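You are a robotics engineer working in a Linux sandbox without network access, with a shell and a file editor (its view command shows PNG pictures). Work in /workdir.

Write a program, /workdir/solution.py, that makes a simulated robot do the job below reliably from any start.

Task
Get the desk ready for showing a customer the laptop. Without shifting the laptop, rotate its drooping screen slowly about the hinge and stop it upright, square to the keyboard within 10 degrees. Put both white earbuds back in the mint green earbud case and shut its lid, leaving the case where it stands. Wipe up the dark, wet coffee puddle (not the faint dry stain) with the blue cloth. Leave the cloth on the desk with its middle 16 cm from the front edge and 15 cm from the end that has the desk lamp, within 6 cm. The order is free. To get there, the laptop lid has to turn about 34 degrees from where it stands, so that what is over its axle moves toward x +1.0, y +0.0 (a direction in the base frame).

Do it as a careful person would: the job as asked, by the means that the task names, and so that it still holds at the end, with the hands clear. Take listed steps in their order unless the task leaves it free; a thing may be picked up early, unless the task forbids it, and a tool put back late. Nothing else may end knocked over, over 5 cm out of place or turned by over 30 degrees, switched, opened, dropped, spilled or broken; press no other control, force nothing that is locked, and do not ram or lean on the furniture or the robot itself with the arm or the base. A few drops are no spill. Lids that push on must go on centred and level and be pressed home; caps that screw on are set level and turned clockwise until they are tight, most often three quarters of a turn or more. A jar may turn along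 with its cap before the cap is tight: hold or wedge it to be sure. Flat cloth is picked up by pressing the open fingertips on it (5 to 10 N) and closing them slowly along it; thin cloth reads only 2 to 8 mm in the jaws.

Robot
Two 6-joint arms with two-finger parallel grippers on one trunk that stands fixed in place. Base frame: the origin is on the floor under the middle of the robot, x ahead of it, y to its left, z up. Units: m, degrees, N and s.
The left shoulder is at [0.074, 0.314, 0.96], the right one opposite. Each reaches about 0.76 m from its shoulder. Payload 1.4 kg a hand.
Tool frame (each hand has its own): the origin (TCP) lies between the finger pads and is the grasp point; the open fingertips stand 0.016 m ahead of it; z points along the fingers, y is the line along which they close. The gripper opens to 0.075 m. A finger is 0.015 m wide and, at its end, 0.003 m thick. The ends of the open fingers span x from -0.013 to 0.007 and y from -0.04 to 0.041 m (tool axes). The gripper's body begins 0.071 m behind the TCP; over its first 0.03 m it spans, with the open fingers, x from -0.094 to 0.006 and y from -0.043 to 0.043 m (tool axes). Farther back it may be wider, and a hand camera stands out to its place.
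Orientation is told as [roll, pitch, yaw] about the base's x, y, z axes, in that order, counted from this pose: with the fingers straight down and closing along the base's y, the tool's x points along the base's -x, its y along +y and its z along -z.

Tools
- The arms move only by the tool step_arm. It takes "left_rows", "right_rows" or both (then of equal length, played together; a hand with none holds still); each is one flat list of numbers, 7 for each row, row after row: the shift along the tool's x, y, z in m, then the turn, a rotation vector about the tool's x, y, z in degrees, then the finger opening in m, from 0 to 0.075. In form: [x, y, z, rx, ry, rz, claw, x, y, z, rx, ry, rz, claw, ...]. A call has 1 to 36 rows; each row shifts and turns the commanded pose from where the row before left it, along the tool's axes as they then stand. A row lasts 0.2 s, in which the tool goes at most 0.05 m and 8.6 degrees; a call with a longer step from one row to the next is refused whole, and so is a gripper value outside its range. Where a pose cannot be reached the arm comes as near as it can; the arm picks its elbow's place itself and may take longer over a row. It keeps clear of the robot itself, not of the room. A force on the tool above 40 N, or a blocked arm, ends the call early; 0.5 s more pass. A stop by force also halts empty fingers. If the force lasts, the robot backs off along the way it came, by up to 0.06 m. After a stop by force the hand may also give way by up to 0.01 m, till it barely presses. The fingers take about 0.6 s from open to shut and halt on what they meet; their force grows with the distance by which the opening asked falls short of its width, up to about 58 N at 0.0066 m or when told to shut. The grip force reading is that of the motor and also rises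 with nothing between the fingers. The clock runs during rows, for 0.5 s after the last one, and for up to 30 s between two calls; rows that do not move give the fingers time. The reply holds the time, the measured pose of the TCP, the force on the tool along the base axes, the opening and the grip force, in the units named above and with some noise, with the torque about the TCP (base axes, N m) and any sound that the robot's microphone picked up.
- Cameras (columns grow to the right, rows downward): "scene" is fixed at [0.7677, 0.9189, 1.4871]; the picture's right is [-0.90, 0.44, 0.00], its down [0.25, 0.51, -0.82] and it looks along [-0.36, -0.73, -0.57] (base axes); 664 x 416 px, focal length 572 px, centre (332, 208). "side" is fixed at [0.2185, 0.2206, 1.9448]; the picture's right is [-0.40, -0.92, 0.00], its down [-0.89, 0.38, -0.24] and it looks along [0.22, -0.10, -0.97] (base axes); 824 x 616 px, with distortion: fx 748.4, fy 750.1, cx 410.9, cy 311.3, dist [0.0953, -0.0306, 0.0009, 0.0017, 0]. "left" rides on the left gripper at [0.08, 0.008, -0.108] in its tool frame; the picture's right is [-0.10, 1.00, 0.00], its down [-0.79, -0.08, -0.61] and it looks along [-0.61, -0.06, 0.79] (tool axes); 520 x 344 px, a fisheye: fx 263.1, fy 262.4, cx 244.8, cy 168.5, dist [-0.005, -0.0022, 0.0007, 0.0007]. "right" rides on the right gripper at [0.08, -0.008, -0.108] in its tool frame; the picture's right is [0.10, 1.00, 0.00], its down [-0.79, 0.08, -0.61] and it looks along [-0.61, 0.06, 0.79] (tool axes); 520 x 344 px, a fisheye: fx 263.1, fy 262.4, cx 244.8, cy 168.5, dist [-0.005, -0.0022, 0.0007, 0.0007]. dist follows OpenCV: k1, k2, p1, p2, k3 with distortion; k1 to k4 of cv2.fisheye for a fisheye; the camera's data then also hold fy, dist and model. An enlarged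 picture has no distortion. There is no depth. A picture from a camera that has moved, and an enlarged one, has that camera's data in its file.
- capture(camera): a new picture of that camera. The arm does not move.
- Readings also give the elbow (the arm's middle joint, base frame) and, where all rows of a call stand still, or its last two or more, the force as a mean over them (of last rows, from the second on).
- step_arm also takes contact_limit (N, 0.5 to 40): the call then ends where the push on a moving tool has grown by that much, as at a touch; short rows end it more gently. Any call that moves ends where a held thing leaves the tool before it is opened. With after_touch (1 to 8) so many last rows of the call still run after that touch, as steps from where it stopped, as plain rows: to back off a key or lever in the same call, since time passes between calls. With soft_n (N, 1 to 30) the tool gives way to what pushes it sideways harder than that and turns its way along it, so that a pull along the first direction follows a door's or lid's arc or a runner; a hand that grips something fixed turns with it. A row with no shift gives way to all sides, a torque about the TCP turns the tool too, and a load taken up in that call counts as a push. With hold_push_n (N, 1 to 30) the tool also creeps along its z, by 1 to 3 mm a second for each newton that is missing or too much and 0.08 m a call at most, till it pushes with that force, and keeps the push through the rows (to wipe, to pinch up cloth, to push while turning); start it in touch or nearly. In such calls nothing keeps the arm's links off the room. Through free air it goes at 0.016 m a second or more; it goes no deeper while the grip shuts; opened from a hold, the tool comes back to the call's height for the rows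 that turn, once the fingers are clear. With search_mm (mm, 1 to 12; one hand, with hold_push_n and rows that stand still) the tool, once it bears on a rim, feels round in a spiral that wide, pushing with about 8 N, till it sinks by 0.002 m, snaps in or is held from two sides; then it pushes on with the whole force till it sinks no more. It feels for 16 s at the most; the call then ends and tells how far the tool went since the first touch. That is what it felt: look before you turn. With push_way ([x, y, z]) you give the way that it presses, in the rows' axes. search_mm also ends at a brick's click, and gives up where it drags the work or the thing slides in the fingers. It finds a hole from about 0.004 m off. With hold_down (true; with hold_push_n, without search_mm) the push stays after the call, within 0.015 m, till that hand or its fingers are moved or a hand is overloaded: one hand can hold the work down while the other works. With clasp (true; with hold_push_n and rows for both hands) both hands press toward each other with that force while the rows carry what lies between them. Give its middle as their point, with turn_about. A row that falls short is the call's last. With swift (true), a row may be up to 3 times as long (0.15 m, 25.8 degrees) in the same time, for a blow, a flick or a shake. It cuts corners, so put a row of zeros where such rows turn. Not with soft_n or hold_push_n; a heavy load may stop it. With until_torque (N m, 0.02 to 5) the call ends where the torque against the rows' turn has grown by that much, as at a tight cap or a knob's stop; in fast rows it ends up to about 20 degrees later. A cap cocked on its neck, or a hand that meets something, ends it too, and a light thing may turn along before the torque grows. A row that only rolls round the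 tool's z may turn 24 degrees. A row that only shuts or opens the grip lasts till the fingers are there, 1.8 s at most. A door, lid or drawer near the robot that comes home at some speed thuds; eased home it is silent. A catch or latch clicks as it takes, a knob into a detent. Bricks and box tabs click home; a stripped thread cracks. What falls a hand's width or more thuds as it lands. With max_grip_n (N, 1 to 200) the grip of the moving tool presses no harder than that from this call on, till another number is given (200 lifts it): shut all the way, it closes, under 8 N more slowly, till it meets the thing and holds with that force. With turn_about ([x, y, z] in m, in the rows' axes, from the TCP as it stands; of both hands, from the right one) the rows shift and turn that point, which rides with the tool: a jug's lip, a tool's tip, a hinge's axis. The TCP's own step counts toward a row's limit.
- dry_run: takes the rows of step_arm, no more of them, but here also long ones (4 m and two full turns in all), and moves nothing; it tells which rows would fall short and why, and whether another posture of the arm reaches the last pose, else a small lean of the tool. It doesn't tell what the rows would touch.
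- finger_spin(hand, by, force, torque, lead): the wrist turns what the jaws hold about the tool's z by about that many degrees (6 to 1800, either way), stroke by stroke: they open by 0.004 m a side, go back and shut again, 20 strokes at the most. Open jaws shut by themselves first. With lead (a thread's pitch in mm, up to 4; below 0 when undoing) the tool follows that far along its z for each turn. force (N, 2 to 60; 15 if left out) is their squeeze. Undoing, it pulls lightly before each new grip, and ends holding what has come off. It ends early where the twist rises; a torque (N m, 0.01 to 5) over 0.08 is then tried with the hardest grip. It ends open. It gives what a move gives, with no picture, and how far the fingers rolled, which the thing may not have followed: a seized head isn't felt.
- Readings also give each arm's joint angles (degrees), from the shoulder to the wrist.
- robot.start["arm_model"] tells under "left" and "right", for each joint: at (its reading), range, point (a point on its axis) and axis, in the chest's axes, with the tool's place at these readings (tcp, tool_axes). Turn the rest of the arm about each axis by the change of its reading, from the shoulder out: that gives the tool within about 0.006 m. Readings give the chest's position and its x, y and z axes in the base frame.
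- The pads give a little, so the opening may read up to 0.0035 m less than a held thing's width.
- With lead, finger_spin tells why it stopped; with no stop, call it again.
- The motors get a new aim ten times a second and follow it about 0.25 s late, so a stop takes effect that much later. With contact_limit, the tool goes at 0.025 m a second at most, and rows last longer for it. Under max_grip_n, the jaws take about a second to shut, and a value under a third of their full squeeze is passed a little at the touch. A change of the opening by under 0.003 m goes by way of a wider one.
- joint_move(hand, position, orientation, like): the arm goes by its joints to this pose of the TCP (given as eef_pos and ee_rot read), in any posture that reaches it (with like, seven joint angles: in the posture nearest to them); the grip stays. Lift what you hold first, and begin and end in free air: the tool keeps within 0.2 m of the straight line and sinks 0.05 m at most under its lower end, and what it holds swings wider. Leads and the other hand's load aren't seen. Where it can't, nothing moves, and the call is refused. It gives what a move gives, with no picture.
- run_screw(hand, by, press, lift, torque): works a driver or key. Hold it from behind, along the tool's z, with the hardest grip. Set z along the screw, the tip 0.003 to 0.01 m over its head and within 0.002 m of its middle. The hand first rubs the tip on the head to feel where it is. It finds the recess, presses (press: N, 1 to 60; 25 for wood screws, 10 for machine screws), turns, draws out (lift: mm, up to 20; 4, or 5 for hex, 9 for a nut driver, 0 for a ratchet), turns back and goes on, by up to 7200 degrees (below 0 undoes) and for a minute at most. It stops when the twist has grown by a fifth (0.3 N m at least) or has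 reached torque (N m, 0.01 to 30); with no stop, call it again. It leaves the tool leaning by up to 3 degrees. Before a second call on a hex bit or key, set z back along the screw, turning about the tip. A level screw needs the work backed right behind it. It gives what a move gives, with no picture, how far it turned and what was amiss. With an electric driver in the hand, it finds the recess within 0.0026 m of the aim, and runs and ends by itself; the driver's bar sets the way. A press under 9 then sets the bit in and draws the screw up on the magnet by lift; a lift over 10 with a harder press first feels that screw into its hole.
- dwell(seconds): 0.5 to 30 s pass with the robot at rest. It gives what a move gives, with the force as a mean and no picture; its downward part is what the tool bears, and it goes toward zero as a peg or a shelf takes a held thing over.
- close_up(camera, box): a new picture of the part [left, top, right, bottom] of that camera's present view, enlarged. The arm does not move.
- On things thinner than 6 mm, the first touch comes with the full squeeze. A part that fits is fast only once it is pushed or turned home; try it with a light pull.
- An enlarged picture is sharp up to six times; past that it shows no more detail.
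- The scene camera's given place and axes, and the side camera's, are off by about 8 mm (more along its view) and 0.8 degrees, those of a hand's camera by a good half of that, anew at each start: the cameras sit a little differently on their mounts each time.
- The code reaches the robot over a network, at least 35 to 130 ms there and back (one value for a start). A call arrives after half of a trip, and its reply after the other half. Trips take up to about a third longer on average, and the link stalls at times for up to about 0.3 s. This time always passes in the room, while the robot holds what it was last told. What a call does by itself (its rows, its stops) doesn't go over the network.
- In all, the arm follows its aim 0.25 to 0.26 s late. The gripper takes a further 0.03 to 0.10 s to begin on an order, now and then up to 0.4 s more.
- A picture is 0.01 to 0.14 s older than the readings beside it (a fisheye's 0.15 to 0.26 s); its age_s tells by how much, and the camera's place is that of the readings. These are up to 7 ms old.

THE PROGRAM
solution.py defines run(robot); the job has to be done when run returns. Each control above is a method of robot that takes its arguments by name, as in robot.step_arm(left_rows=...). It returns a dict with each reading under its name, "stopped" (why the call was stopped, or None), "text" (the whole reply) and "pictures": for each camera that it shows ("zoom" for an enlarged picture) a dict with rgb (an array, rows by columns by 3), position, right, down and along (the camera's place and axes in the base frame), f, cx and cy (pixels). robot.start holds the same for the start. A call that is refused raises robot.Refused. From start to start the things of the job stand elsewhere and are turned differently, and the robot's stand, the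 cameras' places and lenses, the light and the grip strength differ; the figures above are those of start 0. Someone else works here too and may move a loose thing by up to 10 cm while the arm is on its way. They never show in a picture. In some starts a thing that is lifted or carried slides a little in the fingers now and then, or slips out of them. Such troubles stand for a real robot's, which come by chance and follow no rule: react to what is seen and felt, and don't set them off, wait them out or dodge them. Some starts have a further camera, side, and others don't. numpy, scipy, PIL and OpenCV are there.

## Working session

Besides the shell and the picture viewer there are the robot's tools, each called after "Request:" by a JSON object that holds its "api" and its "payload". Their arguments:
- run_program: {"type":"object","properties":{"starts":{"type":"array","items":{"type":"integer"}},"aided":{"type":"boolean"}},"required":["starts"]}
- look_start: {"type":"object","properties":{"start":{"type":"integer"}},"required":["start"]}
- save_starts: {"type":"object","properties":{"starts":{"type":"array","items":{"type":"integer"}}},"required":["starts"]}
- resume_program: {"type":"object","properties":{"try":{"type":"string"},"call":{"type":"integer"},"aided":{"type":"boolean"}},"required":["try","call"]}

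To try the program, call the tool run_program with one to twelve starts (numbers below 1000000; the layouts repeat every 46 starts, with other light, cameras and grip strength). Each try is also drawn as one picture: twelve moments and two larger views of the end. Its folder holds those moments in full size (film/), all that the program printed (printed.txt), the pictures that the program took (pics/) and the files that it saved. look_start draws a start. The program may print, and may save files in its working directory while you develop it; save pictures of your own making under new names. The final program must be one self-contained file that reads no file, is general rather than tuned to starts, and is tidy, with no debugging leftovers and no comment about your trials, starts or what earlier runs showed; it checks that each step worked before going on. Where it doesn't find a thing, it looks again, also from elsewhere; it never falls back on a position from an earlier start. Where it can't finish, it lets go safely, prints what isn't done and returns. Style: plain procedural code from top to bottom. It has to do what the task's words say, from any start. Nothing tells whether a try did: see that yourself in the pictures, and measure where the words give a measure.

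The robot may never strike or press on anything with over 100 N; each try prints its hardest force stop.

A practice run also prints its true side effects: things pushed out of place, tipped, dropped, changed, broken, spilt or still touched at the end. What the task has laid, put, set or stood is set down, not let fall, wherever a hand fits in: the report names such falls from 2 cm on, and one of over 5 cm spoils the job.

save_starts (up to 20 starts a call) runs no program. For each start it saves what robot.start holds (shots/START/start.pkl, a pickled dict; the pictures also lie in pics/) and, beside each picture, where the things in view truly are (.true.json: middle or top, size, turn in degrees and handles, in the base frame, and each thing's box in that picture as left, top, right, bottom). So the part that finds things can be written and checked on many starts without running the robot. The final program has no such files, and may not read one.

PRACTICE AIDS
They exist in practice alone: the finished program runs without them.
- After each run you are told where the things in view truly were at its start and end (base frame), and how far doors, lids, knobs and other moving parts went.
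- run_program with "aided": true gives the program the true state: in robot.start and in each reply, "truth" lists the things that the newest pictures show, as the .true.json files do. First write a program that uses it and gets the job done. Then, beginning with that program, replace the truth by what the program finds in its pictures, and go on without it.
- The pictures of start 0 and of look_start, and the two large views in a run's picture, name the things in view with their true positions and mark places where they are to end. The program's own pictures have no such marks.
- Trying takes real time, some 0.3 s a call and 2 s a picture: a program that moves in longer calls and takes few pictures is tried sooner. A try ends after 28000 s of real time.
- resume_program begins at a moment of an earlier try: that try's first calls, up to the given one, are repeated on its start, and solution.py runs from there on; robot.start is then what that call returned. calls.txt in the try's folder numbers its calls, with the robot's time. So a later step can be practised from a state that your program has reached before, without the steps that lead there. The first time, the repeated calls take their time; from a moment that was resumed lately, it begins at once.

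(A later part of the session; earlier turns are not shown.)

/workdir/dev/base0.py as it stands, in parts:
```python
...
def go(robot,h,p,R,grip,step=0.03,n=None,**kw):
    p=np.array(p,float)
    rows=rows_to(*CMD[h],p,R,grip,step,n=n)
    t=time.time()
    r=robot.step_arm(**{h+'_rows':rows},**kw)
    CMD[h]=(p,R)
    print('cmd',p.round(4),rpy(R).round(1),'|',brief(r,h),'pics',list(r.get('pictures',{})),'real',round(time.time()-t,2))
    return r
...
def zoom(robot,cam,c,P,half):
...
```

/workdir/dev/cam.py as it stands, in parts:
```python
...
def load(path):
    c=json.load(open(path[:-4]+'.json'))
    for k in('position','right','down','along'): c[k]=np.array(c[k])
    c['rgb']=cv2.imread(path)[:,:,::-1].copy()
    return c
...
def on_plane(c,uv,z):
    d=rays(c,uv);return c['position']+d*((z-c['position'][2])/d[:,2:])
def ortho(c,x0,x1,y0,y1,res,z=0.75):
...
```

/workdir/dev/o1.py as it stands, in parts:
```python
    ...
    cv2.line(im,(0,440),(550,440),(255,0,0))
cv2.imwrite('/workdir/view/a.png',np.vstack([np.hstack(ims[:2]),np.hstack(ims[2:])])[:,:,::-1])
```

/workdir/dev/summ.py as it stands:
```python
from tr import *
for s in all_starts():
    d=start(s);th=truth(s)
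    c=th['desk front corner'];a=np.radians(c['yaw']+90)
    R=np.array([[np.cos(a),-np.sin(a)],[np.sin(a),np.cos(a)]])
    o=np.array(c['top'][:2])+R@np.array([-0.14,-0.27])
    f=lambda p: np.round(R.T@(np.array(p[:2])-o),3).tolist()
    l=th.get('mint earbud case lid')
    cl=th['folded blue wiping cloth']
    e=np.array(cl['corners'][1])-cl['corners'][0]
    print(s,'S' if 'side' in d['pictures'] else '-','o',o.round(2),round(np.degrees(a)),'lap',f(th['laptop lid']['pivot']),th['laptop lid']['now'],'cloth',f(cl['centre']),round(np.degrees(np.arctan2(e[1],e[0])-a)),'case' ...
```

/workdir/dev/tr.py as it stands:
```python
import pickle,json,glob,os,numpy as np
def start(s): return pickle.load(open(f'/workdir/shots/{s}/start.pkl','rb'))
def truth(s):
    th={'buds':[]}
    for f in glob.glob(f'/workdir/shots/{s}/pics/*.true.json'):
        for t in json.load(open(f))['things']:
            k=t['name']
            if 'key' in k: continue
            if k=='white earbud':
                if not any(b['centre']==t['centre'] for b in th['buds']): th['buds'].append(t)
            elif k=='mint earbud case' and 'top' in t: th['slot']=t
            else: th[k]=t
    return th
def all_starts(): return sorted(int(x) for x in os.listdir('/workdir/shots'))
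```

Request:
{"api": "run_program", "payload": {"starts": [0,6], "aided": true}}

```text
start 0: the program ran to its end; ended at 69 s after 81 calls; force stops 0; side effects: none; picture: runs/006_start0/film.png
truly, at the start (base frame, m): laptop lid middle [0.555, 0.4, 0.844], turned to 55.9 degrees (shut 0.0, open 115.0); white earbud middle [0.412, -0.053, 0.755], turned -67.0 degrees; mint earbud case top [0.482, 0.02, 0.752], turned -97.0 degrees; white earbud middle [0.633, 0.035, 0.755], turned -179.0 degrees; mint earbud case lid middle [0.526, 0.015, 0.785], turned to 110.5 degrees (shut 0.0, open 125.0); folded blue wiping cloth middle [0.74, -0.035, 0.753], its own corners [[0.653, 0.029, 0.751], [0.653, 0.022, 0.753], [0.657, 0.024, 0.754], [0.661, 0.027, 0.756]], 27% lying open; desk front corner top [0.5, -0.1, 0.75], turned -90.0 degrees; laptop control key middle [0.502, 0.512, 0.765], slid to -0.0 (shut 0.0, open 0.001); laptop fn key middle [0.502, 0.495, 0.765], slid to -0.0 (shut 0.0, open 0.001); laptop sys key middle [0.502, 0.478, 0.765], slid to -0.0 (shut 0.0, open 0.001); laptop alt key middle [0.502, 0.462, 0.765], slid to -0.0 (shut 0.0, open 0.001); laptop shift key middle [0.519, 0.504, 0.765], slid to -0.0 (shut 0.0, open 0.001); laptop z key middle [0.519, 0.478, 0.765], slid to -0.0 (shut 0.0, open 0.001); laptop x key middle [0.519, 0.462, 0.765], slid to -0.0 (shut 0.0, open 0.001); laptop caps key middle [0.537, 0.508, 0.765], slid to -0.0 (shut 0.0, open 0.001); laptop a key middle [0.537, 0.486, 0.765], slid to -0.0 (shut 0.0, open 0.001)
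truly, at the end (base frame, m): laptop lid middle [0.555, 0.4, 0.844], turned to 55.9 degrees (shut 0.0, open 115.0); white earbud middle [0.412, -0.053, 0.755], turned -67.0 degrees; mint earbud case top [0.482, 0.02, 0.752], turned -97.0 degrees; white earbud middle [0.633, 0.035, 0.755], turned -179.0 degrees; mint earbud case lid middle [0.526, 0.015, 0.785], turned to 110.5 degrees (shut 0.0, open 125.0); folded blue wiping cloth middle [0.74, -0.035, 0.753], its own corners [[0.653, 0.029, 0.751], [0.653, 0.022, 0.753], [0.657, 0.024, 0.754], [0.661, 0.027, 0.756]], 27% lying open; desk front corner top [0.5, -0.1, 0.75], turned -90.0 degrees; mint earbud case middle [0.478, 0.02, 0.757], turned -97.0 degrees; marker pen middle [0.675, 0.19, 0.759], turned -84.0 degrees; earbud case ring middle [0.439, 0.029, 0.752], turned to -0.0 degrees (shut 0.0, open 100.0); laptop power button middle [0.577, 0.272, 0.766], slid to -0.0 (shut 0.0, open 0.001); laptop delete key middle [0.587, 0.286, 0.765], slid to -0.0 (shut 0.0, open 0.001); laptop backslash key middle [0.554, 0.291, 0.765], slid to -0.0 (shut 0.0, open 0.001); laptop right arrow key middle [0.498, 0.288, 0.765], slid to -0.0 (shut 0.0, open 0.001); laptop backspace key middle [0.572, 0.296, 0.765], slid to -0.0 (shut 0.0, open 0.001); laptop enter key middle [0.537, 0.297, 0.765], slid to -0.0 (shut 0.0, open 0.001)
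truly, parts that move: laptop lid turns from 0 (shut) to 115 (open) degrees: 55.9 at the start, 55.9 to 55.9 on the way, 55.9 at the end; mint earbud case lid turns from 0 (shut) to 125 (open) degrees: 110.5 at the start, 110.5 to 110.5 on the way, 110.5 at the end; laptop control key slides from 0 (shut) to 1 (open) mm: -0 at the start, -0 to -0 on the way, -0 at the end; laptop fn key slides from 0 (shut) to 1 (open) mm: -0 at the start, -0 to -0 on the way, -0 at the end; laptop sys key slides from 0 (shut) to 1 (open) mm: -0 at the start, -0 to -0 on the way, -0 at the end; laptop alt key slides from 0 (shut) to 1 (open) mm: -0 at the start, -0 to -0 on the way, -0 at the end; laptop shift key slides from 0 (shut) to 1 (open) mm: -0 at the start, -0 to -0 on the way, -0 at the end; laptop z key slides from 0 (shut) to 1 (open) mm: -0 at the start, -0 to -0 on the way, -0 at the end
 F=[1.8, 0.6, 2.1] w=0.0401 gf=0.0 stop=None pics [] real 1.18
cmd [ 0.6 -0.1  0.8] [ -0. -35.  20.] | t=33.8 pos=[0.6028, -0.1025, 0.8095] rot=[-0.2, -35.6, 19.5] F=[-5.4, -2.3, 2.8] w=0.0401 gf=0.0 stop=None pics [] real 1.09
cmd [ 0.55 -0.12  0.87] [  0. -35. -30.] | t=37.1 pos=[0.548, -0.1217, 0.8601] rot=[-0.7, -34.3, -29.4] F=[-1.2, -1.2, -2.9] w=0.0401 gf=0.1 stop=None pics [] real 2.2
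cmd [ 0.55 -0.12  0.81] [  0. -35. -30.] | t=39.2 pos=[0.552, -0.118, 0.817] rot=[1.2, -35.2, -30.6] F=[-3.3, -2.5, 0.5] w=0.0401 gf=0.1 stop=None pics [] real 0.92
cmd [ 0.4 -0.3  0.9] [0. 0. 0.] | t=42.8 pos=[0.3958, -0.3005, 0.8954] rot=[-0.4, 1.1, -0.1] F=[5.9, 0.7, -1.5] w=0.0401 gf=0.1 stop=None pics [] real 1.94
cmd [0.29 0.55 1.03] [0. 0. 0.] | t=44.4 pos=[0.2886, 0.5522, 1.0086] rot=[-0.2, 0.4, 0.1] F=[-3.5, -2.3, -3.2] w=0.0401 gf=0.0 stop=None pics [] real 1.31
cmd [0.33 0.15 1.03] [  0. -10. -20.] | t=47.7 pos=[0.3273, 0.1527, 1.0134] rot=[0.1, -9.9, -19.9] F=[0.0, 1.4, -0.2] w=0.0401 gf=0.1 stop=None pics [] real 2.78
cmd [0.45 0.12 0.9 ] [  0. -10. -20.] | t=49.5 pos=[0.4485, 0.1238, 0.8872] rot=[0.7, -10.1, -19.8] F=[-9.0, 4.6, -1.2] w=0.0401 gf=0.0 stop=None pics [] real 2.0
cmd [0.45 0.12 0.83] [  0. -10. -20.] | t=51.8 pos=[0.4524, 0.1216, 0.8202] rot=[0.7, -10.9, -19.8] F=[-2.6, -0.1, 1.8] w=0.0401 gf=0.2 stop=None pics [] real 1.1
cmd [0.45 0.12 0.8 ] [  0. -10. -20.] | t=53.7 pos=[0.4523, 0.1221, 0.7885] rot=[0.7, -10.7, -19.8] F=[0.6, -1.1, 2.0] w=0.0401 gf=0.1 stop=None pics [] real 0.72
cmd [0.55 0.12 0.87] [  0. -25. -20.] | t=56.4 pos=[0.5491, 0.1214, 0.8577] rot=[0.6, -25.6, -20.3] F=[-9.1, 3.8, -1.1] w=0.0401 gf=0.0 stop=None pics [] real 1.32
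cmd [0.55 0.12 0.8 ] [  0. -25. -20.] | t=58.7 pos=[0.5513, 0.1208, 0.7929] rot=[0.7, -25.7, -20.3] F=[-0.5, 0.1, 2.1] w=0.0401 gf=0.0 stop=None pics [] real 1.04
cmd [0.6  0.11 0.87] [  0. -35. -20.] | t=61.1 pos=[0.5995, 0.1132, 0.847] rot=[0.4, -34.4, -20.1] F=[11.2, -4.5, 0.1] w=0.0401 gf=0.1 stop=None pics [] real 1.25
cmd [0.6  0.11 0.81] [  0. -35. -20.] | t=63.4 pos=[0.602, 0.1125, 0.8035] rot=[0.4, -35.8, -20.2] F=[-7.4, 2.5, 1.9] w=0.0401 gf=0.0 stop=None pics [] real 1.06
cmd [0.55 0.12 0.87] [  0. -30.  20.] | t=66.2 pos=[0.548, 0.1256, 0.8438] rot=[0.8, -29.2, 19.7] F=[-3.1, 1.9, -2.8] w=0.0401 gf=0.1 stop=None pics [] real 1.87
cmd [0.55 0.12 0.81] [  0. -30.  20.] | t=68.3 pos=[0.5532, 0.1212, 0.8021] rot=[-0.8, -30.7, 20.5] F=[0.5, 0.8, 2.5] w=0.0401 gf=0.1 stop=None pics [] real 1.06

start 6: the program ran to its end; ended at 72 s after 81 calls; force stops 0; side effects: none; picture: runs/006_start6/film.png
truly, at the start (base frame, m): laptop lid middle [0.555, 0.4, 0.844], turned to 55.9 degrees (shut 0.0, open 115.0); white earbud middle [0.371, -0.024, 0.755], turned -9.0 degrees; mint earbud case top [0.508, -0.059, 0.752], turned 104.0 degrees; white earbud middle [0.634, 0.065, 0.755], turned 107.0 degrees; mint earbud case lid middle [0.465, -0.07, 0.785], turned to 110.5 degrees (shut 0.0, open 125.0); folded blue wiping cloth middle [0.74, -0.035, 0.753], its own corners [[0.653, 0.029, 0.751], [0.653, 0.022, 0.753], [0.657, 0.024, 0.754], [0.661, 0.027, 0.756]], 27% lying open; desk front corner top [0.5, -0.1, 0.75], turned -90.0 degrees; laptop control key middle [0.502, 0.512, 0.765], slid to -0.0 (shut 0.0, open 0.001); laptop fn key middle [0.502, 0.495, 0.765], slid to -0.0 (shut 0.0, open 0.001); laptop sys key middle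 [0.502, 0.478, 0.765], slid to -0.0 (shut 0.0, open 0.001); laptop alt key middle [0.502, 0.462, 0.765], slid to -0.0 (shut 0.0, open 0.001); laptop shift key middle [0.519, 0.504, 0.765], slid to -0.0 (shut 0.0, open 0.001); laptop z key middle [0.519, 0.478, 0.765], slid to -0.0 (shut 0.0, open 0.001); laptop x key middle [0.519, 0.462, 0.765], slid to -0.0 (shut 0.0, open 0.001); laptop caps key middle [0.537, 0.508, 0.765], slid to -0.0 (shut 0.0, open 0.001); laptop c key middle [0.519, 0.446, 0.765], slid to -0.0 (shut 0.0, open 0.001)
truly, at the end (base frame, m): laptop lid middle [0.555, 0.4, 0.844], turned to 55.9 degrees (shut 0.0, open 115.0); white earbud middle [0.371, -0.024, 0.755], turned -9.0 degrees; mint earbud case top [0.508, -0.059, 0.752], turned 104.0 degrees; white earbud middle [0.634, 0.065, 0.755], turned 107.0 degrees; mint earbud case lid middle [0.465, -0.07, 0.785], turned to 110.5 degrees (shut 0.0, open 125.0); folded blue wiping cloth middle [0.74, -0.035, 0.753], its own corners [[0.653, 0.029, 0.751], [0.653, 0.022, 0.753], [0.657, 0.024, 0.754], [0.661, 0.027, 0.756]], 27% lying open; desk front corner top [0.5, -0.1, 0.75], turned -90.0 degrees; marker pen middle [0.675, 0.19, 0.759], turned -84.0 degrees; laptop power button middle [0.577, 0.272, 0.766], slid to -0.0 (shut 0.0, open 0.001); laptop port middle [0.593, 0.268, 0.758], slid to 0.0 (shut 0.0, open 0.0); laptop delete key middle [0.587, 0.286, 0.765], slid to -0.0 (shut 0.0, open 0.001); laptop backslash key middle [0.554, 0.291, 0.765], slid to -0.0 (shut 0.0, open 0.001); laptop backspace key middle [0.572, 0.296, 0.765], slid to -0.0 (shut 0.0, open 0.001); laptop right arrow key middle [0.498, 0.288, 0.765], slid to -0.0 (shut 0.0, open 0.001); laptop enter key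 middle [0.537, 0.297, 0.765], slid to -0.0 (shut 0.0, open 0.001); laptop second shift key middle [0.52, 0.301, 0.765], slid to -0.0 (shut 0.0, open 0.001)
truly, parts that move: laptop lid turns from 0 (shut) to 115 (open) degrees: 55.9 at the start, 55.9 to 55.9 on the way, 55.9 at the end; mint earbud case lid turns from 0 (shut) to 125 (open) degrees: 110.5 at the start, 110.5 to 110.5 on the way, 110.5 at the end; laptop control key slides from 0 (shut) to 1 (open) mm: -0 at the start, -0 to -0 on the way, -0 at the end; laptop fn key slides from 0 (shut) to 1 (open) mm: -0 at the start, -0 to -0 on the way, -0 at the end; laptop sys key slides from 0 (shut) to 1 (open) mm: -0 at the start, -0 to -0 on the way, -0 at the end; laptop alt key slides from 0 (shut) to 1 (open) mm: -0 at the start, -0 to -0 on the way, -0 at the end; laptop shift key slides from 0 (shut) to 1 (open) mm: -0 at the start, -0 to -0 on the way, -0 at the end; laptop z key slides from 0 (shut) to 1 (open) mm: -0 at the start, -0 to -0 on the way, -0 at the end
869] rot=[0.0, -35.0, 19.3] F=[-5.7, -2.4, -2.5] w=0.04 gf=0.1 stop=None pics [] real 1.29
cmd [ 0.6 -0.1  0.8] [ -0. -35.  20.] | t=35.2 pos=[0.6018, -0.1016, 0.8076] rot=[0.0, -35.5, 19.3] F=[2.0, 1.0, 1.7] w=0.04 gf=0.0 stop=None pics [] real 1.07
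cmd [ 0.55 -0.12  0.87] [  0. -35. -30.] | t=38.6 pos=[0.5481, -0.1235, 0.8601] rot=[-0.8, -34.5, -29.6] F=[-1.9, -0.1, -2.9] w=0.04 gf=0.2 stop=None pics [] real 2.17
cmd [ 0.55 -0.12  0.81] [  0. -35. -30.] | t=40.8 pos=[0.5528, -0.1204, 0.8186] rot=[0.7, -35.3, -30.4] F=[0.3, 0.5, 2.5] w=0.04 gf=0.0 stop=None pics [] real 0.86
cmd [ 0.4 -0.3  0.9] [0. 0. 0.] | t=44.5 pos=[0.3979, -0.2991, 0.8955] rot=[-0.1, 0.7, 0.0] F=[-4.3, 0.0, -2.4] w=0.04 gf=0.1 stop=None pics [] real 2.01
cmd [0.29 0.55 1.03] [0. 0. 0.] | t=46.1 pos=[0.2898, 0.5522, 1.0084] rot=[0.0, 0.7, -0.1] F=[0.8, 0.8, -1.7] w=0.04 gf=0.0 stop=None pics [] real 1.31
cmd [0.33 0.15 1.03] [  0. -10. -20.] | t=49.7 pos=[0.3277, 0.1533, 1.0111] rot=[-0.1, -9.8, -20.3] F=[-5.1, 3.1, -4.2] w=0.04 gf=0.1 stop=None pics [] real 2.89
cmd [0.45 0.12 0.9 ] [  0. -10. -20.] | t=51.5 pos=[0.4484, 0.1228, 0.8855] rot=[0.4, -10.2, -19.9] F=[-7.3, 3.8, -0.3] w=0.04 gf=0.1 stop=None pics [] real 2.13
cmd [0.45 0.12 0.83] [  0. -10. -20.] | t=53.9 pos=[0.453, 0.1216, 0.8179] rot=[0.4, -10.8, -19.9] F=[2.9, -2.0, 2.2] w=0.04 gf=0.1 stop=None pics [] real 1.06
cmd [0.45 0.12 0.8 ] [  0. -10. -20.] | t=55.9 pos=[0.4528, 0.1212, 0.7869] rot=[0.4, -10.6, -19.9] F=[-0.6, -0.2, 1.9] w=0.04 gf=0.0 stop=None pics [] real 0.75
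cmd [0.55 0.12 0.87] [  0. -25. -20.] | t=58.6 pos=[0.5493, 0.1216, 0.8546] rot=[0.8, -25.4, -20.2] F=[-9.1, 3.4, 0.0] w=0.04 gf=0.0 stop=None pics [] real 1.49
cmd [0.55 0.12 0.8 ] [  0. -25. -20.] | t=61.0 pos=[0.5518, 0.1205, 0.7893] rot=[0.5, -25.7, -20.1] F=[5.2, -2.7, 0.1] w=0.04 gf=0.1 stop=None pics [] real 1.06
cmd [0.6  0.11 0.87] [  0. -35. -20.] | t=63.5 pos=[0.5954, 0.112, 0.8414] rot=[0.6, -33.9, -20.2] F=[-5.7, 2.3, -1.2] w=0.04 gf=0.1 stop=None pics [] real 1.16
cmd [0.6  0.11 0.81] [  0. -35. -20.] | t=65.7 pos=[0.6031, 0.1101, 0.8009] rot=[0.6, -36.0, -20.1] F=[3.7, -2.5, 1.3] w=0.04 gf=0.0 stop=None pics [] real 1.15
cmd [0.55 0.12 0.87] [  0. -30.  20.] | t=68.7 pos=[0.5481, 0.1251, 0.8417] rot=[1.1, -29.7, 19.2] F=[2.5, -1.0, -2.4] w=0.04 gf=0.0 stop=None pics [] real 1.54
cmd [0.55 0.12 0.81] [  0. -30.  20.] | t=70.9 pos=[0.5534, 0.1216, 0.8004] rot=[-0.3, -30.8, 20.1] F=[1.4, -0.6, 2.4] w=0.04 gf=0.1 stop=None pics [] real 1.1
```

Request:
{"api": "save_starts", "payload": {"starts": [46,47,99,145,1000,5003,77777,123456,654321,999999]}}

```text
shots/46: start.pkl, pics/000_scene.true.json, pics/000_right.true.json, pics/000_left.true.json, pics/000_side.true.json
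shots/47: start.pkl, pics/000_scene.true.json, pics/000_right.true.json, pics/000_left.true.json, pics/000_side.true.json
shots/99: start.pkl, pics/000_scene.true.json, pics/000_right.true.json, pics/000_left.true.json, pics/000_side.true.json
shots/145: start.pkl, pics/000_scene.true.json, pics/000_right.true.json, pics/000_left.true.json, pics/000_side.true.json
shots/1000: start.pkl, pics/000_scene.true.json, pics/000_right.true.json, pics/000_left.true.json, pics/000_side.true.json
shots/5003: start.pkl, pics/000_scene.true.json, pics/000_right.true.json, pics/000_left.true.json, pics/000_side.true.json
shots/77777: start.pkl, pics/000_scene.true.json, pics/000_right.true.json, pics/000_left.true.json, pics/000_side.true.json
shots/123456: start.pkl, pics/000_scene.true.json, pics/000_right.true.json, pics/000_left.true.json, pics/000_side.true.json
shots/654321: start.pkl, pics/000_scene.true.json, pics/000_right.true.json, pics/000_left.true.json, pics/000_side.true.json
shots/999999: start.pkl, pics/000_scene.true.json, pics/000_right.true.json, pics/000_left.true.json, pics/000_side.true.json
```

```bash
cd /workdir
cd dev; python3 summ.py | tail -10 | cut -c1-170; cat > reg1.py <<'E'
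from cam import *
import pickle,glob,sys
from scipy.spatial.transform import Rotation as Rot
from scipy.optimize import least_squares
R0=np.diag([-1.,1,-1])
def rot(rpy): return Rot.from_euler('xyz',rpy,degrees=True).as_matrix()@R0
BOX=(0.36,0.80,-0.36,0.30);RES=0.0005
def band(im,ok):
    g=np.log(im.astype(np.float32).mean(2)+10)
    d=cv2.GaussianBlur(g,(0,0),1.5)-cv2.GaussianBlur(g,(0,0),6)
    big=np.abs(cv2.GaussianBlur(g,(0,0),3)-cv2.GaussianBlur(g,(0,0),10))>0.08
    sat=cv2.GaussianBlur(np.ptp(im.astype(np.float32),axis=2)/(im.max(2)+1.),(0,0),3)>0.2
    bad=cv2.dilate((big|~ok|sat).astype(np.uint8),np.ones((15,15)))>0
    return np.where(bad,0,d).astype(np.float32),~bad
def mosaic(run):
    acc=None
    for f in sorted(glob.glob(run+'/pics/*zoom.png'))[:6]:
        im,ok,G,_=ortho(load(f),*BOX,RES)
        if acc is None: acc=im.copy();OK=ok.copy()
        ok=cv2.erode(ok.astype(np.uint8),np.ones((5,5)))>0
        acc[ok]=im[ok];OK|=ok
    return acc,OK,G
def moved(c,tcp,x):
    D=Rot.from_rotvec(x[3:]).as_matrix();n=dict(c)
    n['position']=tcp+x[:3]+D@(c['position']-tcp)
    for k in('right','down','along'): n[k]=D@c[k]
    return n
def register(ref,rok,G,c,tcp):
    x=np.zeros(6)
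    for it,S in enumerate((40,16,8)):
        im,ok,_,uv=ortho(moved(c,tcp,x),*BOX,RES)
        ok&=(np.linalg.norm(G-c['position'],axis=2)<0.3)
        b,ok=band(im,ok);h=40;P=[];U=[]
        for i in range(h+S,b.shape[0]-h-S,30):
            for j in range(h+S,b.shape[1]-h-S,30):
                if not ok[i,j] or ok[i-h:i+h,j-h:j+h].mean()<0.6 or rok[i-h:i+h,j-h:j+h].mean()<0.6: continue
                m=cv2.matchTemplate(ref[i-h-S:i+h+S,j-h-S:j+h+S],b[i-h:i+h,j-h:j+h],cv2.TM_CCOEFF_NORMED)
                _,v,_,(a,bb)=cv2.minMaxLoc(m)
                if v>0.4: P.append(G[i+bb-S,j+a-S]);U.append(uv[i,j])
        if len(P)<6: return None
        P=np.array(P);U=np.array(U)
        f=lambda x: np.r_[(on_plane(moved(c,tcp,x),U,0.75)-P)[:,:2].ravel()/0.001,x[:3]/0.02,x[3:]/0.1]
        x=least_squares(f,x,loss='cauchy',f_scale=3 if it==0 else 1,x_scale=[.01]*3+[.05]*3).x
    r=np.linalg.norm(f(x)[:-6].reshape(-1,2),axis=1)
    return x,len(P),np.median(r)
if __name__=='__main__':
  run=sys.argv[1]
  im,ok,G=mosaic(run);cv2.imwrite('/workdir/view/m.png',im[:,:,::-1])
  ref,rok=band(im,ok)
  for h,r,c in pickle.load(open(run+'/log.pkl','rb')):
    tcp=np.array(r[h+'_eef_pos']);o=register(ref,rok,G,c,tcp)
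    R=rot(r[h+'_ee_rot'])
    print(h[0],tcp.round(3),np.round(r[h+'_ee_rot']).astype(int),*(['none'] if o is None else [(o[0][:3]*1000).round(1),np.degrees(o[0][3:]).round(1),'tool',np.degrees(R.T@o[0][3:]).round(1),o[1],round(o[2],2)]))
E
python3 reg1.py ../runs/006_start0;echo; python3 reg1.py ../runs/006_start6
```

```text
46 S o [ 0.36 -0.37] 0 lap [0.244, 0.77] 55.9 cloth [0.38, 0.335] 100 case [0.508, 0.017] -6 110.5 buds [([0.412, -0.053], -67.0, 0), ([0.633, 0.035], -179.0, 0)] L [0.29
47 S o [ 0.31 -0.37] 0 lap [0.244, 0.77] 55.9 cloth [0.38, 0.335] 100 case [0.39, 0.0] 18 110.5 buds [([0.416, -0.085], 65.0, 0), ([0.559, 0.069], -100.0, 0)] L [0.28 0.5
99 S o [-0.08 -0.45] -45 lap [0.244, 0.77] 55.9 cloth [0.38, 0.336] 99 case [0.261, -0.398] 81 110.5 buds [([0.345, -0.245], -158.0, 0), ([0.435, -0.269], -12.0, 0)] L [0
145 S o [-0.08 -0.45] -45 lap [0.244, 0.77] 55.9 cloth [0.38, 0.336] 99 case [0.261, -0.398] 81 110.5 buds [([0.345, -0.245], -158.0, 0), ([0.435, -0.269], -12.0, 0)] L [
1000 S o [ 0.36 -0.37] 0 lap [0.244, 0.77] 55.9 cloth [0.38, 0.335] 100 case [0.558, -0.146] -31 110.5 buds [([0.493, 0.065], -139.0, 0), ([0.622, 0.111], 49.0, 0)] L [0.
5003 S o [ 0.31 -0.42] 0 lap [0.244, 0.77] 55.9 cloth [0.38, 0.335] 100 case [0.389, -0.109] -45 110.5 buds [([0.477, -0.012], 77.0, 0), ([0.499, 0.058], -180.0, 0)] L [0
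77777 S o [ 0.31 -0.32] 0 lap [0.244, 0.77] 55.9 cloth [0.38, 0.335] 100 case [0.393, -0.067] -37 110.5 buds [([0.405, 0.069], -90.0, 0), ([0.463, 0.138], 85.0, 0)] L [0.
123456 S o [ 0.31 -0.37] 0 lap [0.244, 0.77] 55.9 cloth [0.38, 0.335] 100 case [0.378, -0.115] -180 110.5 buds [([0.425, 0.008], -36.0, 0), ([0.58, 0.046], 86.0, 0)] L [0
654321 S o [ 0.31 -0.47] 0 lap [0.244, 0.77] 55.9 cloth [0.38, 0.335] 100 case [0.415, -0.112] 63 110.5 buds [([0.427, -0.032], 15.0, 0), ([0.537, 0.045], 27.0, 0)] L [0.
999999 S o [ 0.36 -0.42] 0 lap [0.244, 0.77] 55.9 cloth [0.38, 0.335] 100 case [0.493, -0.229] -147 110.5 buds [([0.452, -0.133], -31.0, 0), ([0.615, 0.022], -98.0, 0)] L
r [ 0.429 -0.202  0.903] [1 0 0] [-1.3 10.4 -4.7] [-1.   0.5  2.5] tool [ 1.   0.5 -2.5] 47 0.14
r [ 0.431 -0.201  0.835] [ 1 -1  0] [-1.2  9.5 -4.9] [-0.8  0.5  2.5] tool [ 0.8  0.6 -2.5] 66 0.13
r [ 0.433 -0.2    0.796] [ 1 -1  0] [-0.7  9.4 -4.5] [-0.8  0.6  2.6] tool [ 0.8  0.7 -2.6] 69 0.19
r [ 0.45  -0.198  0.793] [1 0 0] [-1.1 11.3 -5. ] [-0.7  0.5  2.8] tool [ 0.7  0.6 -2.8] 59 0.03
r [ 0.427 -0.201  0.784] [0 1 0] [-1.2  9.4 -5.5] [-0.7  0.7  2.6] tool [ 0.8  0.7 -2.6] 54 0.13
r [ 0.43  -0.203  0.796] [ 0  0 60] [-2.1 11.3 -5.1] [-0.7  0.7  2.6] tool [-0.2  1.  -2.6] 72 0.06
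r [ 0.428 -0.199  0.796] [ -1   0 -60] [-3.   9.1 -5.4] [-0.8  0.8  2.9] tool [ 1.2 -0.3 -2.9] 71 0.03
r [ 0.548 -0.153  0.873] [  0 -25  14] [-1.5  9.2 -6.1] [-2.   0.4  2. ] tool [ 0.9  0.9 -2.6] 59 0.1
r [ 0.552 -0.151  0.807] [  0 -25  14] [-0.9  9.  -5.5] [-2.   0.5  2.1] tool [ 0.7  1.  -2.7] 68 0.27
r [ 0.57  -0.149  0.804] [  0 -25  15] [-2.  11.5 -6. ] [-2.   0.5  2.4] tool [ 0.6  0.9 -2.9] 59 0.48
r [ 0.546 -0.153  0.789] [  0 -23  15] [-1.3  8.7 -6.7] [-1.9  0.6  2.3] tool [ 0.6  1.  -2.7] 65 0.19
r [ 0.602 -0.103  0.876] [  0 -36  19] [-1.   8.4 -7.7] [-2.2 -0.   1.7] tool [ 0.7  0.7 -2.6] 23 0.16
r [ 0.603 -0.103  0.809] [  0 -36  20] [-0.4  8.6 -6.5] [-2.4  0.2  1.7] tool [ 0.8  1.  -2.7] 56 0.17
r [ 0.548 -0.122  0.86 ] [ -1 -34 -29] [-0.8  5.8 -5.7] [-2.4  1.8  1.9] tool [ 1.4  0.3 -3.3] 90 0.09
r [ 0.552 -0.118  0.817] [  1 -35 -31] [-0.8  5.6 -4.4] [-2.3  1.7  2. ] tool [ 1.2  0.3 -3.3] 68 0.23
l [0.449 0.124 0.887] [  1 -10 -20] [-7.5  5.7  6.3] [ 1.3 -1.5  0.8] tool [-1.9 -1.  -0.4] 73 0.06
l [0.452 0.122 0.82 ] [  1 -11 -20] [-6.6  6.   6.5] [ 1.3 -1.4  0.8] tool [-1.8 -0.9 -0.5] 82 0.04
l [0.452 0.122 0.788] [  1 -11 -20] [-6.4  5.9  6.6] [ 1.3 -1.3  0.7] tool [-1.8 -0.8 -0.4] 83 0.08
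l [0.549 0.122 0.858] [  1 -26 -20] [-9.8  5.2  5.8] [ 0.9 -0.8  1. ] tool [-1.5 -0.5 -0.4] 114 0.06
l [0.551 0.121 0.793] [  1 -26 -20] [-9.5  5.1  5.7] [ 0.9 -1.   1. ] tool [-1.5 -0.6 -0.4] 77 0.11
l [0.6   0.113 0.847] [  0 -34 -20] [-11.4   4.5   3.9] [ 0.7 -0.7  1.2] tool [-1.5 -0.4 -0.5] 73 0.04
l [0.602 0.113 0.803] [  0 -36 -20] [-10.8   4.6   4.6] [ 0.6 -0.7  1.3] tool [-1.4 -0.4 -0.6] 88 0.04
l [0.548 0.126 0.844] [  1 -29  20] [-7.2  3.4  5. ] [ 1.  -1.3  1.2] tool [-1.1 -1.5 -0.9] 100 0.12
l [0.552 0.122 0.801] [ -1 -30  20] [-7.   4.2  5.4] [ 0.7 -1.3  1.2] tool [-0.8 -1.5 -0.9] 92 0.09

r [ 0.43  -0.2    0.902] [ 0 -1  0] [10.7 -1.7 -1.5] [ 0.7 -2.6 -5.3] tool [-0.6 -2.6  5.3] 37 0.14
r [ 0.432 -0.2    0.836] [ 0 -1  0] [11.3 -3.  -1.8] [ 1.2 -2.2 -5. ] tool [-1.2 -2.2  5. ] 40 0.05
r [ 0.432 -0.2    0.795] [ 0 -1  0] none
r [ 0.449 -0.198  0.793] [ 0 -1  0] [10.5 -1.5 -2. ] [ 1.3 -2.4 -4.8] tool [-1.2 -2.4  4.8] 46 0.1
r [ 0.427 -0.202  0.783] [0 1 0] none
r [ 0.429 -0.202  0.796] [ 0  0 59] [ 8.6 -1.4 -1.6] [ 1.2 -1.4 -5.1] tool [ 0.6 -1.7  5.1] 28 0.11
r [ 0.428 -0.199  0.796] [ -1   0 -59] [10.5 -4.7 -0.8] [ 0.1 -2.6 -4.9] tool [-2.3 -1.1  4.9] 35 0.14
r [ 0.548 -0.153  0.874] [  0 -25  14] none
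r [ 0.552 -0.152  0.808] [  0 -26  14] none
r [ 0.569 -0.149  0.805] [  0 -25  15] [ 7.8 -2.6  0.4] [ 3.6 -3.3 -2.6] tool [-1.3 -4.1  3.5] 26 0.76
r [ 0.546 -0.153  0.789] [  0 -23  15] none
r [ 0.6   -0.102  0.869] [  0 -35  19] [ 7.6 -2.9  4.1] [ 3.6 -1.2 -4. ] tool [-0.1 -2.4  5. ] 31 0.34
r [ 0.602 -0.102  0.807] [  0 -36  19] [ 8.2 -3.6  4.3] [ 3.8 -1.1 -4. ] tool [-0.3 -2.3  5.1] 58 0.24
r [ 0.548 -0.123  0.86 ] [ -1 -34 -30] none
r [ 0.553 -0.121  0.819] [  1 -35 -30] none
l [0.449 0.123 0.886] [  0 -10 -20] [ 9.5  4.6 -6.4] [ 2.   0.4 -2.6] tool [-1.2  1.   2.9] 70 0.04
l [0.453 0.122 0.818] [  0 -11 -20] [ 9.5  4.8 -6.8] [ 2.1  0.1 -2.6] tool [-1.4  0.8  2.9] 95 0.08
l [0.453 0.121 0.787] [  0 -11 -20] [10.   5.1 -6.6] [ 2.1  0.4 -2.6] tool [-1.3  1.1  2.9] 83 0.04
l [0.55  0.122 0.855] [  1 -25 -20] [10.3  3.3 -7.9] [ 2.6  0.4 -2.2] tool [-1.1  1.2  3. ] 110 0.05
l [0.551 0.121 0.788] [  0 -26 -20] [10.5  3.8 -8. ] [ 2.6  0.4 -2.2] tool [-1.1  1.2  3. ] 70 0.04
l [0.596 0.112 0.842] [  1 -34 -20] [10.1  3.3 -9.3] [ 2.8  0.4 -2. ] tool [-0.9  1.3  3.1] 74 0.07
l [0.603 0.11  0.8  ] [  1 -36 -20] [10.9  2.9 -8.7] [ 2.9  0.3 -1.9] tool [-1.   1.2  3.1] 80 0.16
l [0.548 0.125 0.842] [  1 -30  19] [ 7.8  5.5 -8.6] [ 2.7  1.5 -1.9] tool [-1.7  0.5  3.2] 98 0.09
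l [0.553 0.122 0.8  ] [  0 -31  20] [ 8.3  5.8 -7.7] [ 2.6  1.5 -1.9] tool [-1.5  0.5  3.1] 85 0.05
```

```bash
cd /workdir
cat > dev/o2.py <<'E'
from cam import *
from tr import *
def grid(im,x0,x1,y0,y1,res,st=0.05):
    im=np.clip((im/255.)**0.7*255,0,255).astype(np.uint8)
    for x in np.arange(np.ceil(x0/st)*st,x1,st):
        r=int((x1-x)/res);cv2.line(im,(0,r),(12,r),(255,255,0));cv2.putText(im,f'{x:.2f}',(14,r+4),0,0.35,(255,255,0))
    for y in np.arange(np.ceil(y0/st)*st,y1,st):
        c=int((y1-y)/res);cv2.line(im,(c,0),(c,12),(255,255,0));cv2.putText(im,f'{y:.2f}',(c-12,22),0,0.35,(255,255,0))
    return im
B=(-0.15,0.25,-0.5,0.5,0.00125)
a=[grid(ortho(start(s)['pictures'][k],*B,z=0.875)[0],*B) for s,k in((5,'side'),(3,'scene'))]
B=(0.3,0.7,0.1,0.6,0.00125)
b=[grid(ortho(start(s)['pictures'][k],*B,z=0.765)[0],*B) for s,k in((0,'side'),(18,'side'),(6,'side'),(6,'scene'))]
cv2.imwrite('/workdir/view/a.png',np.vstack([np.hstack(a),np.hstack(b)])[:,:,::-1])
E
cd dev; python3 o2.py
```

```text
(no output)
```

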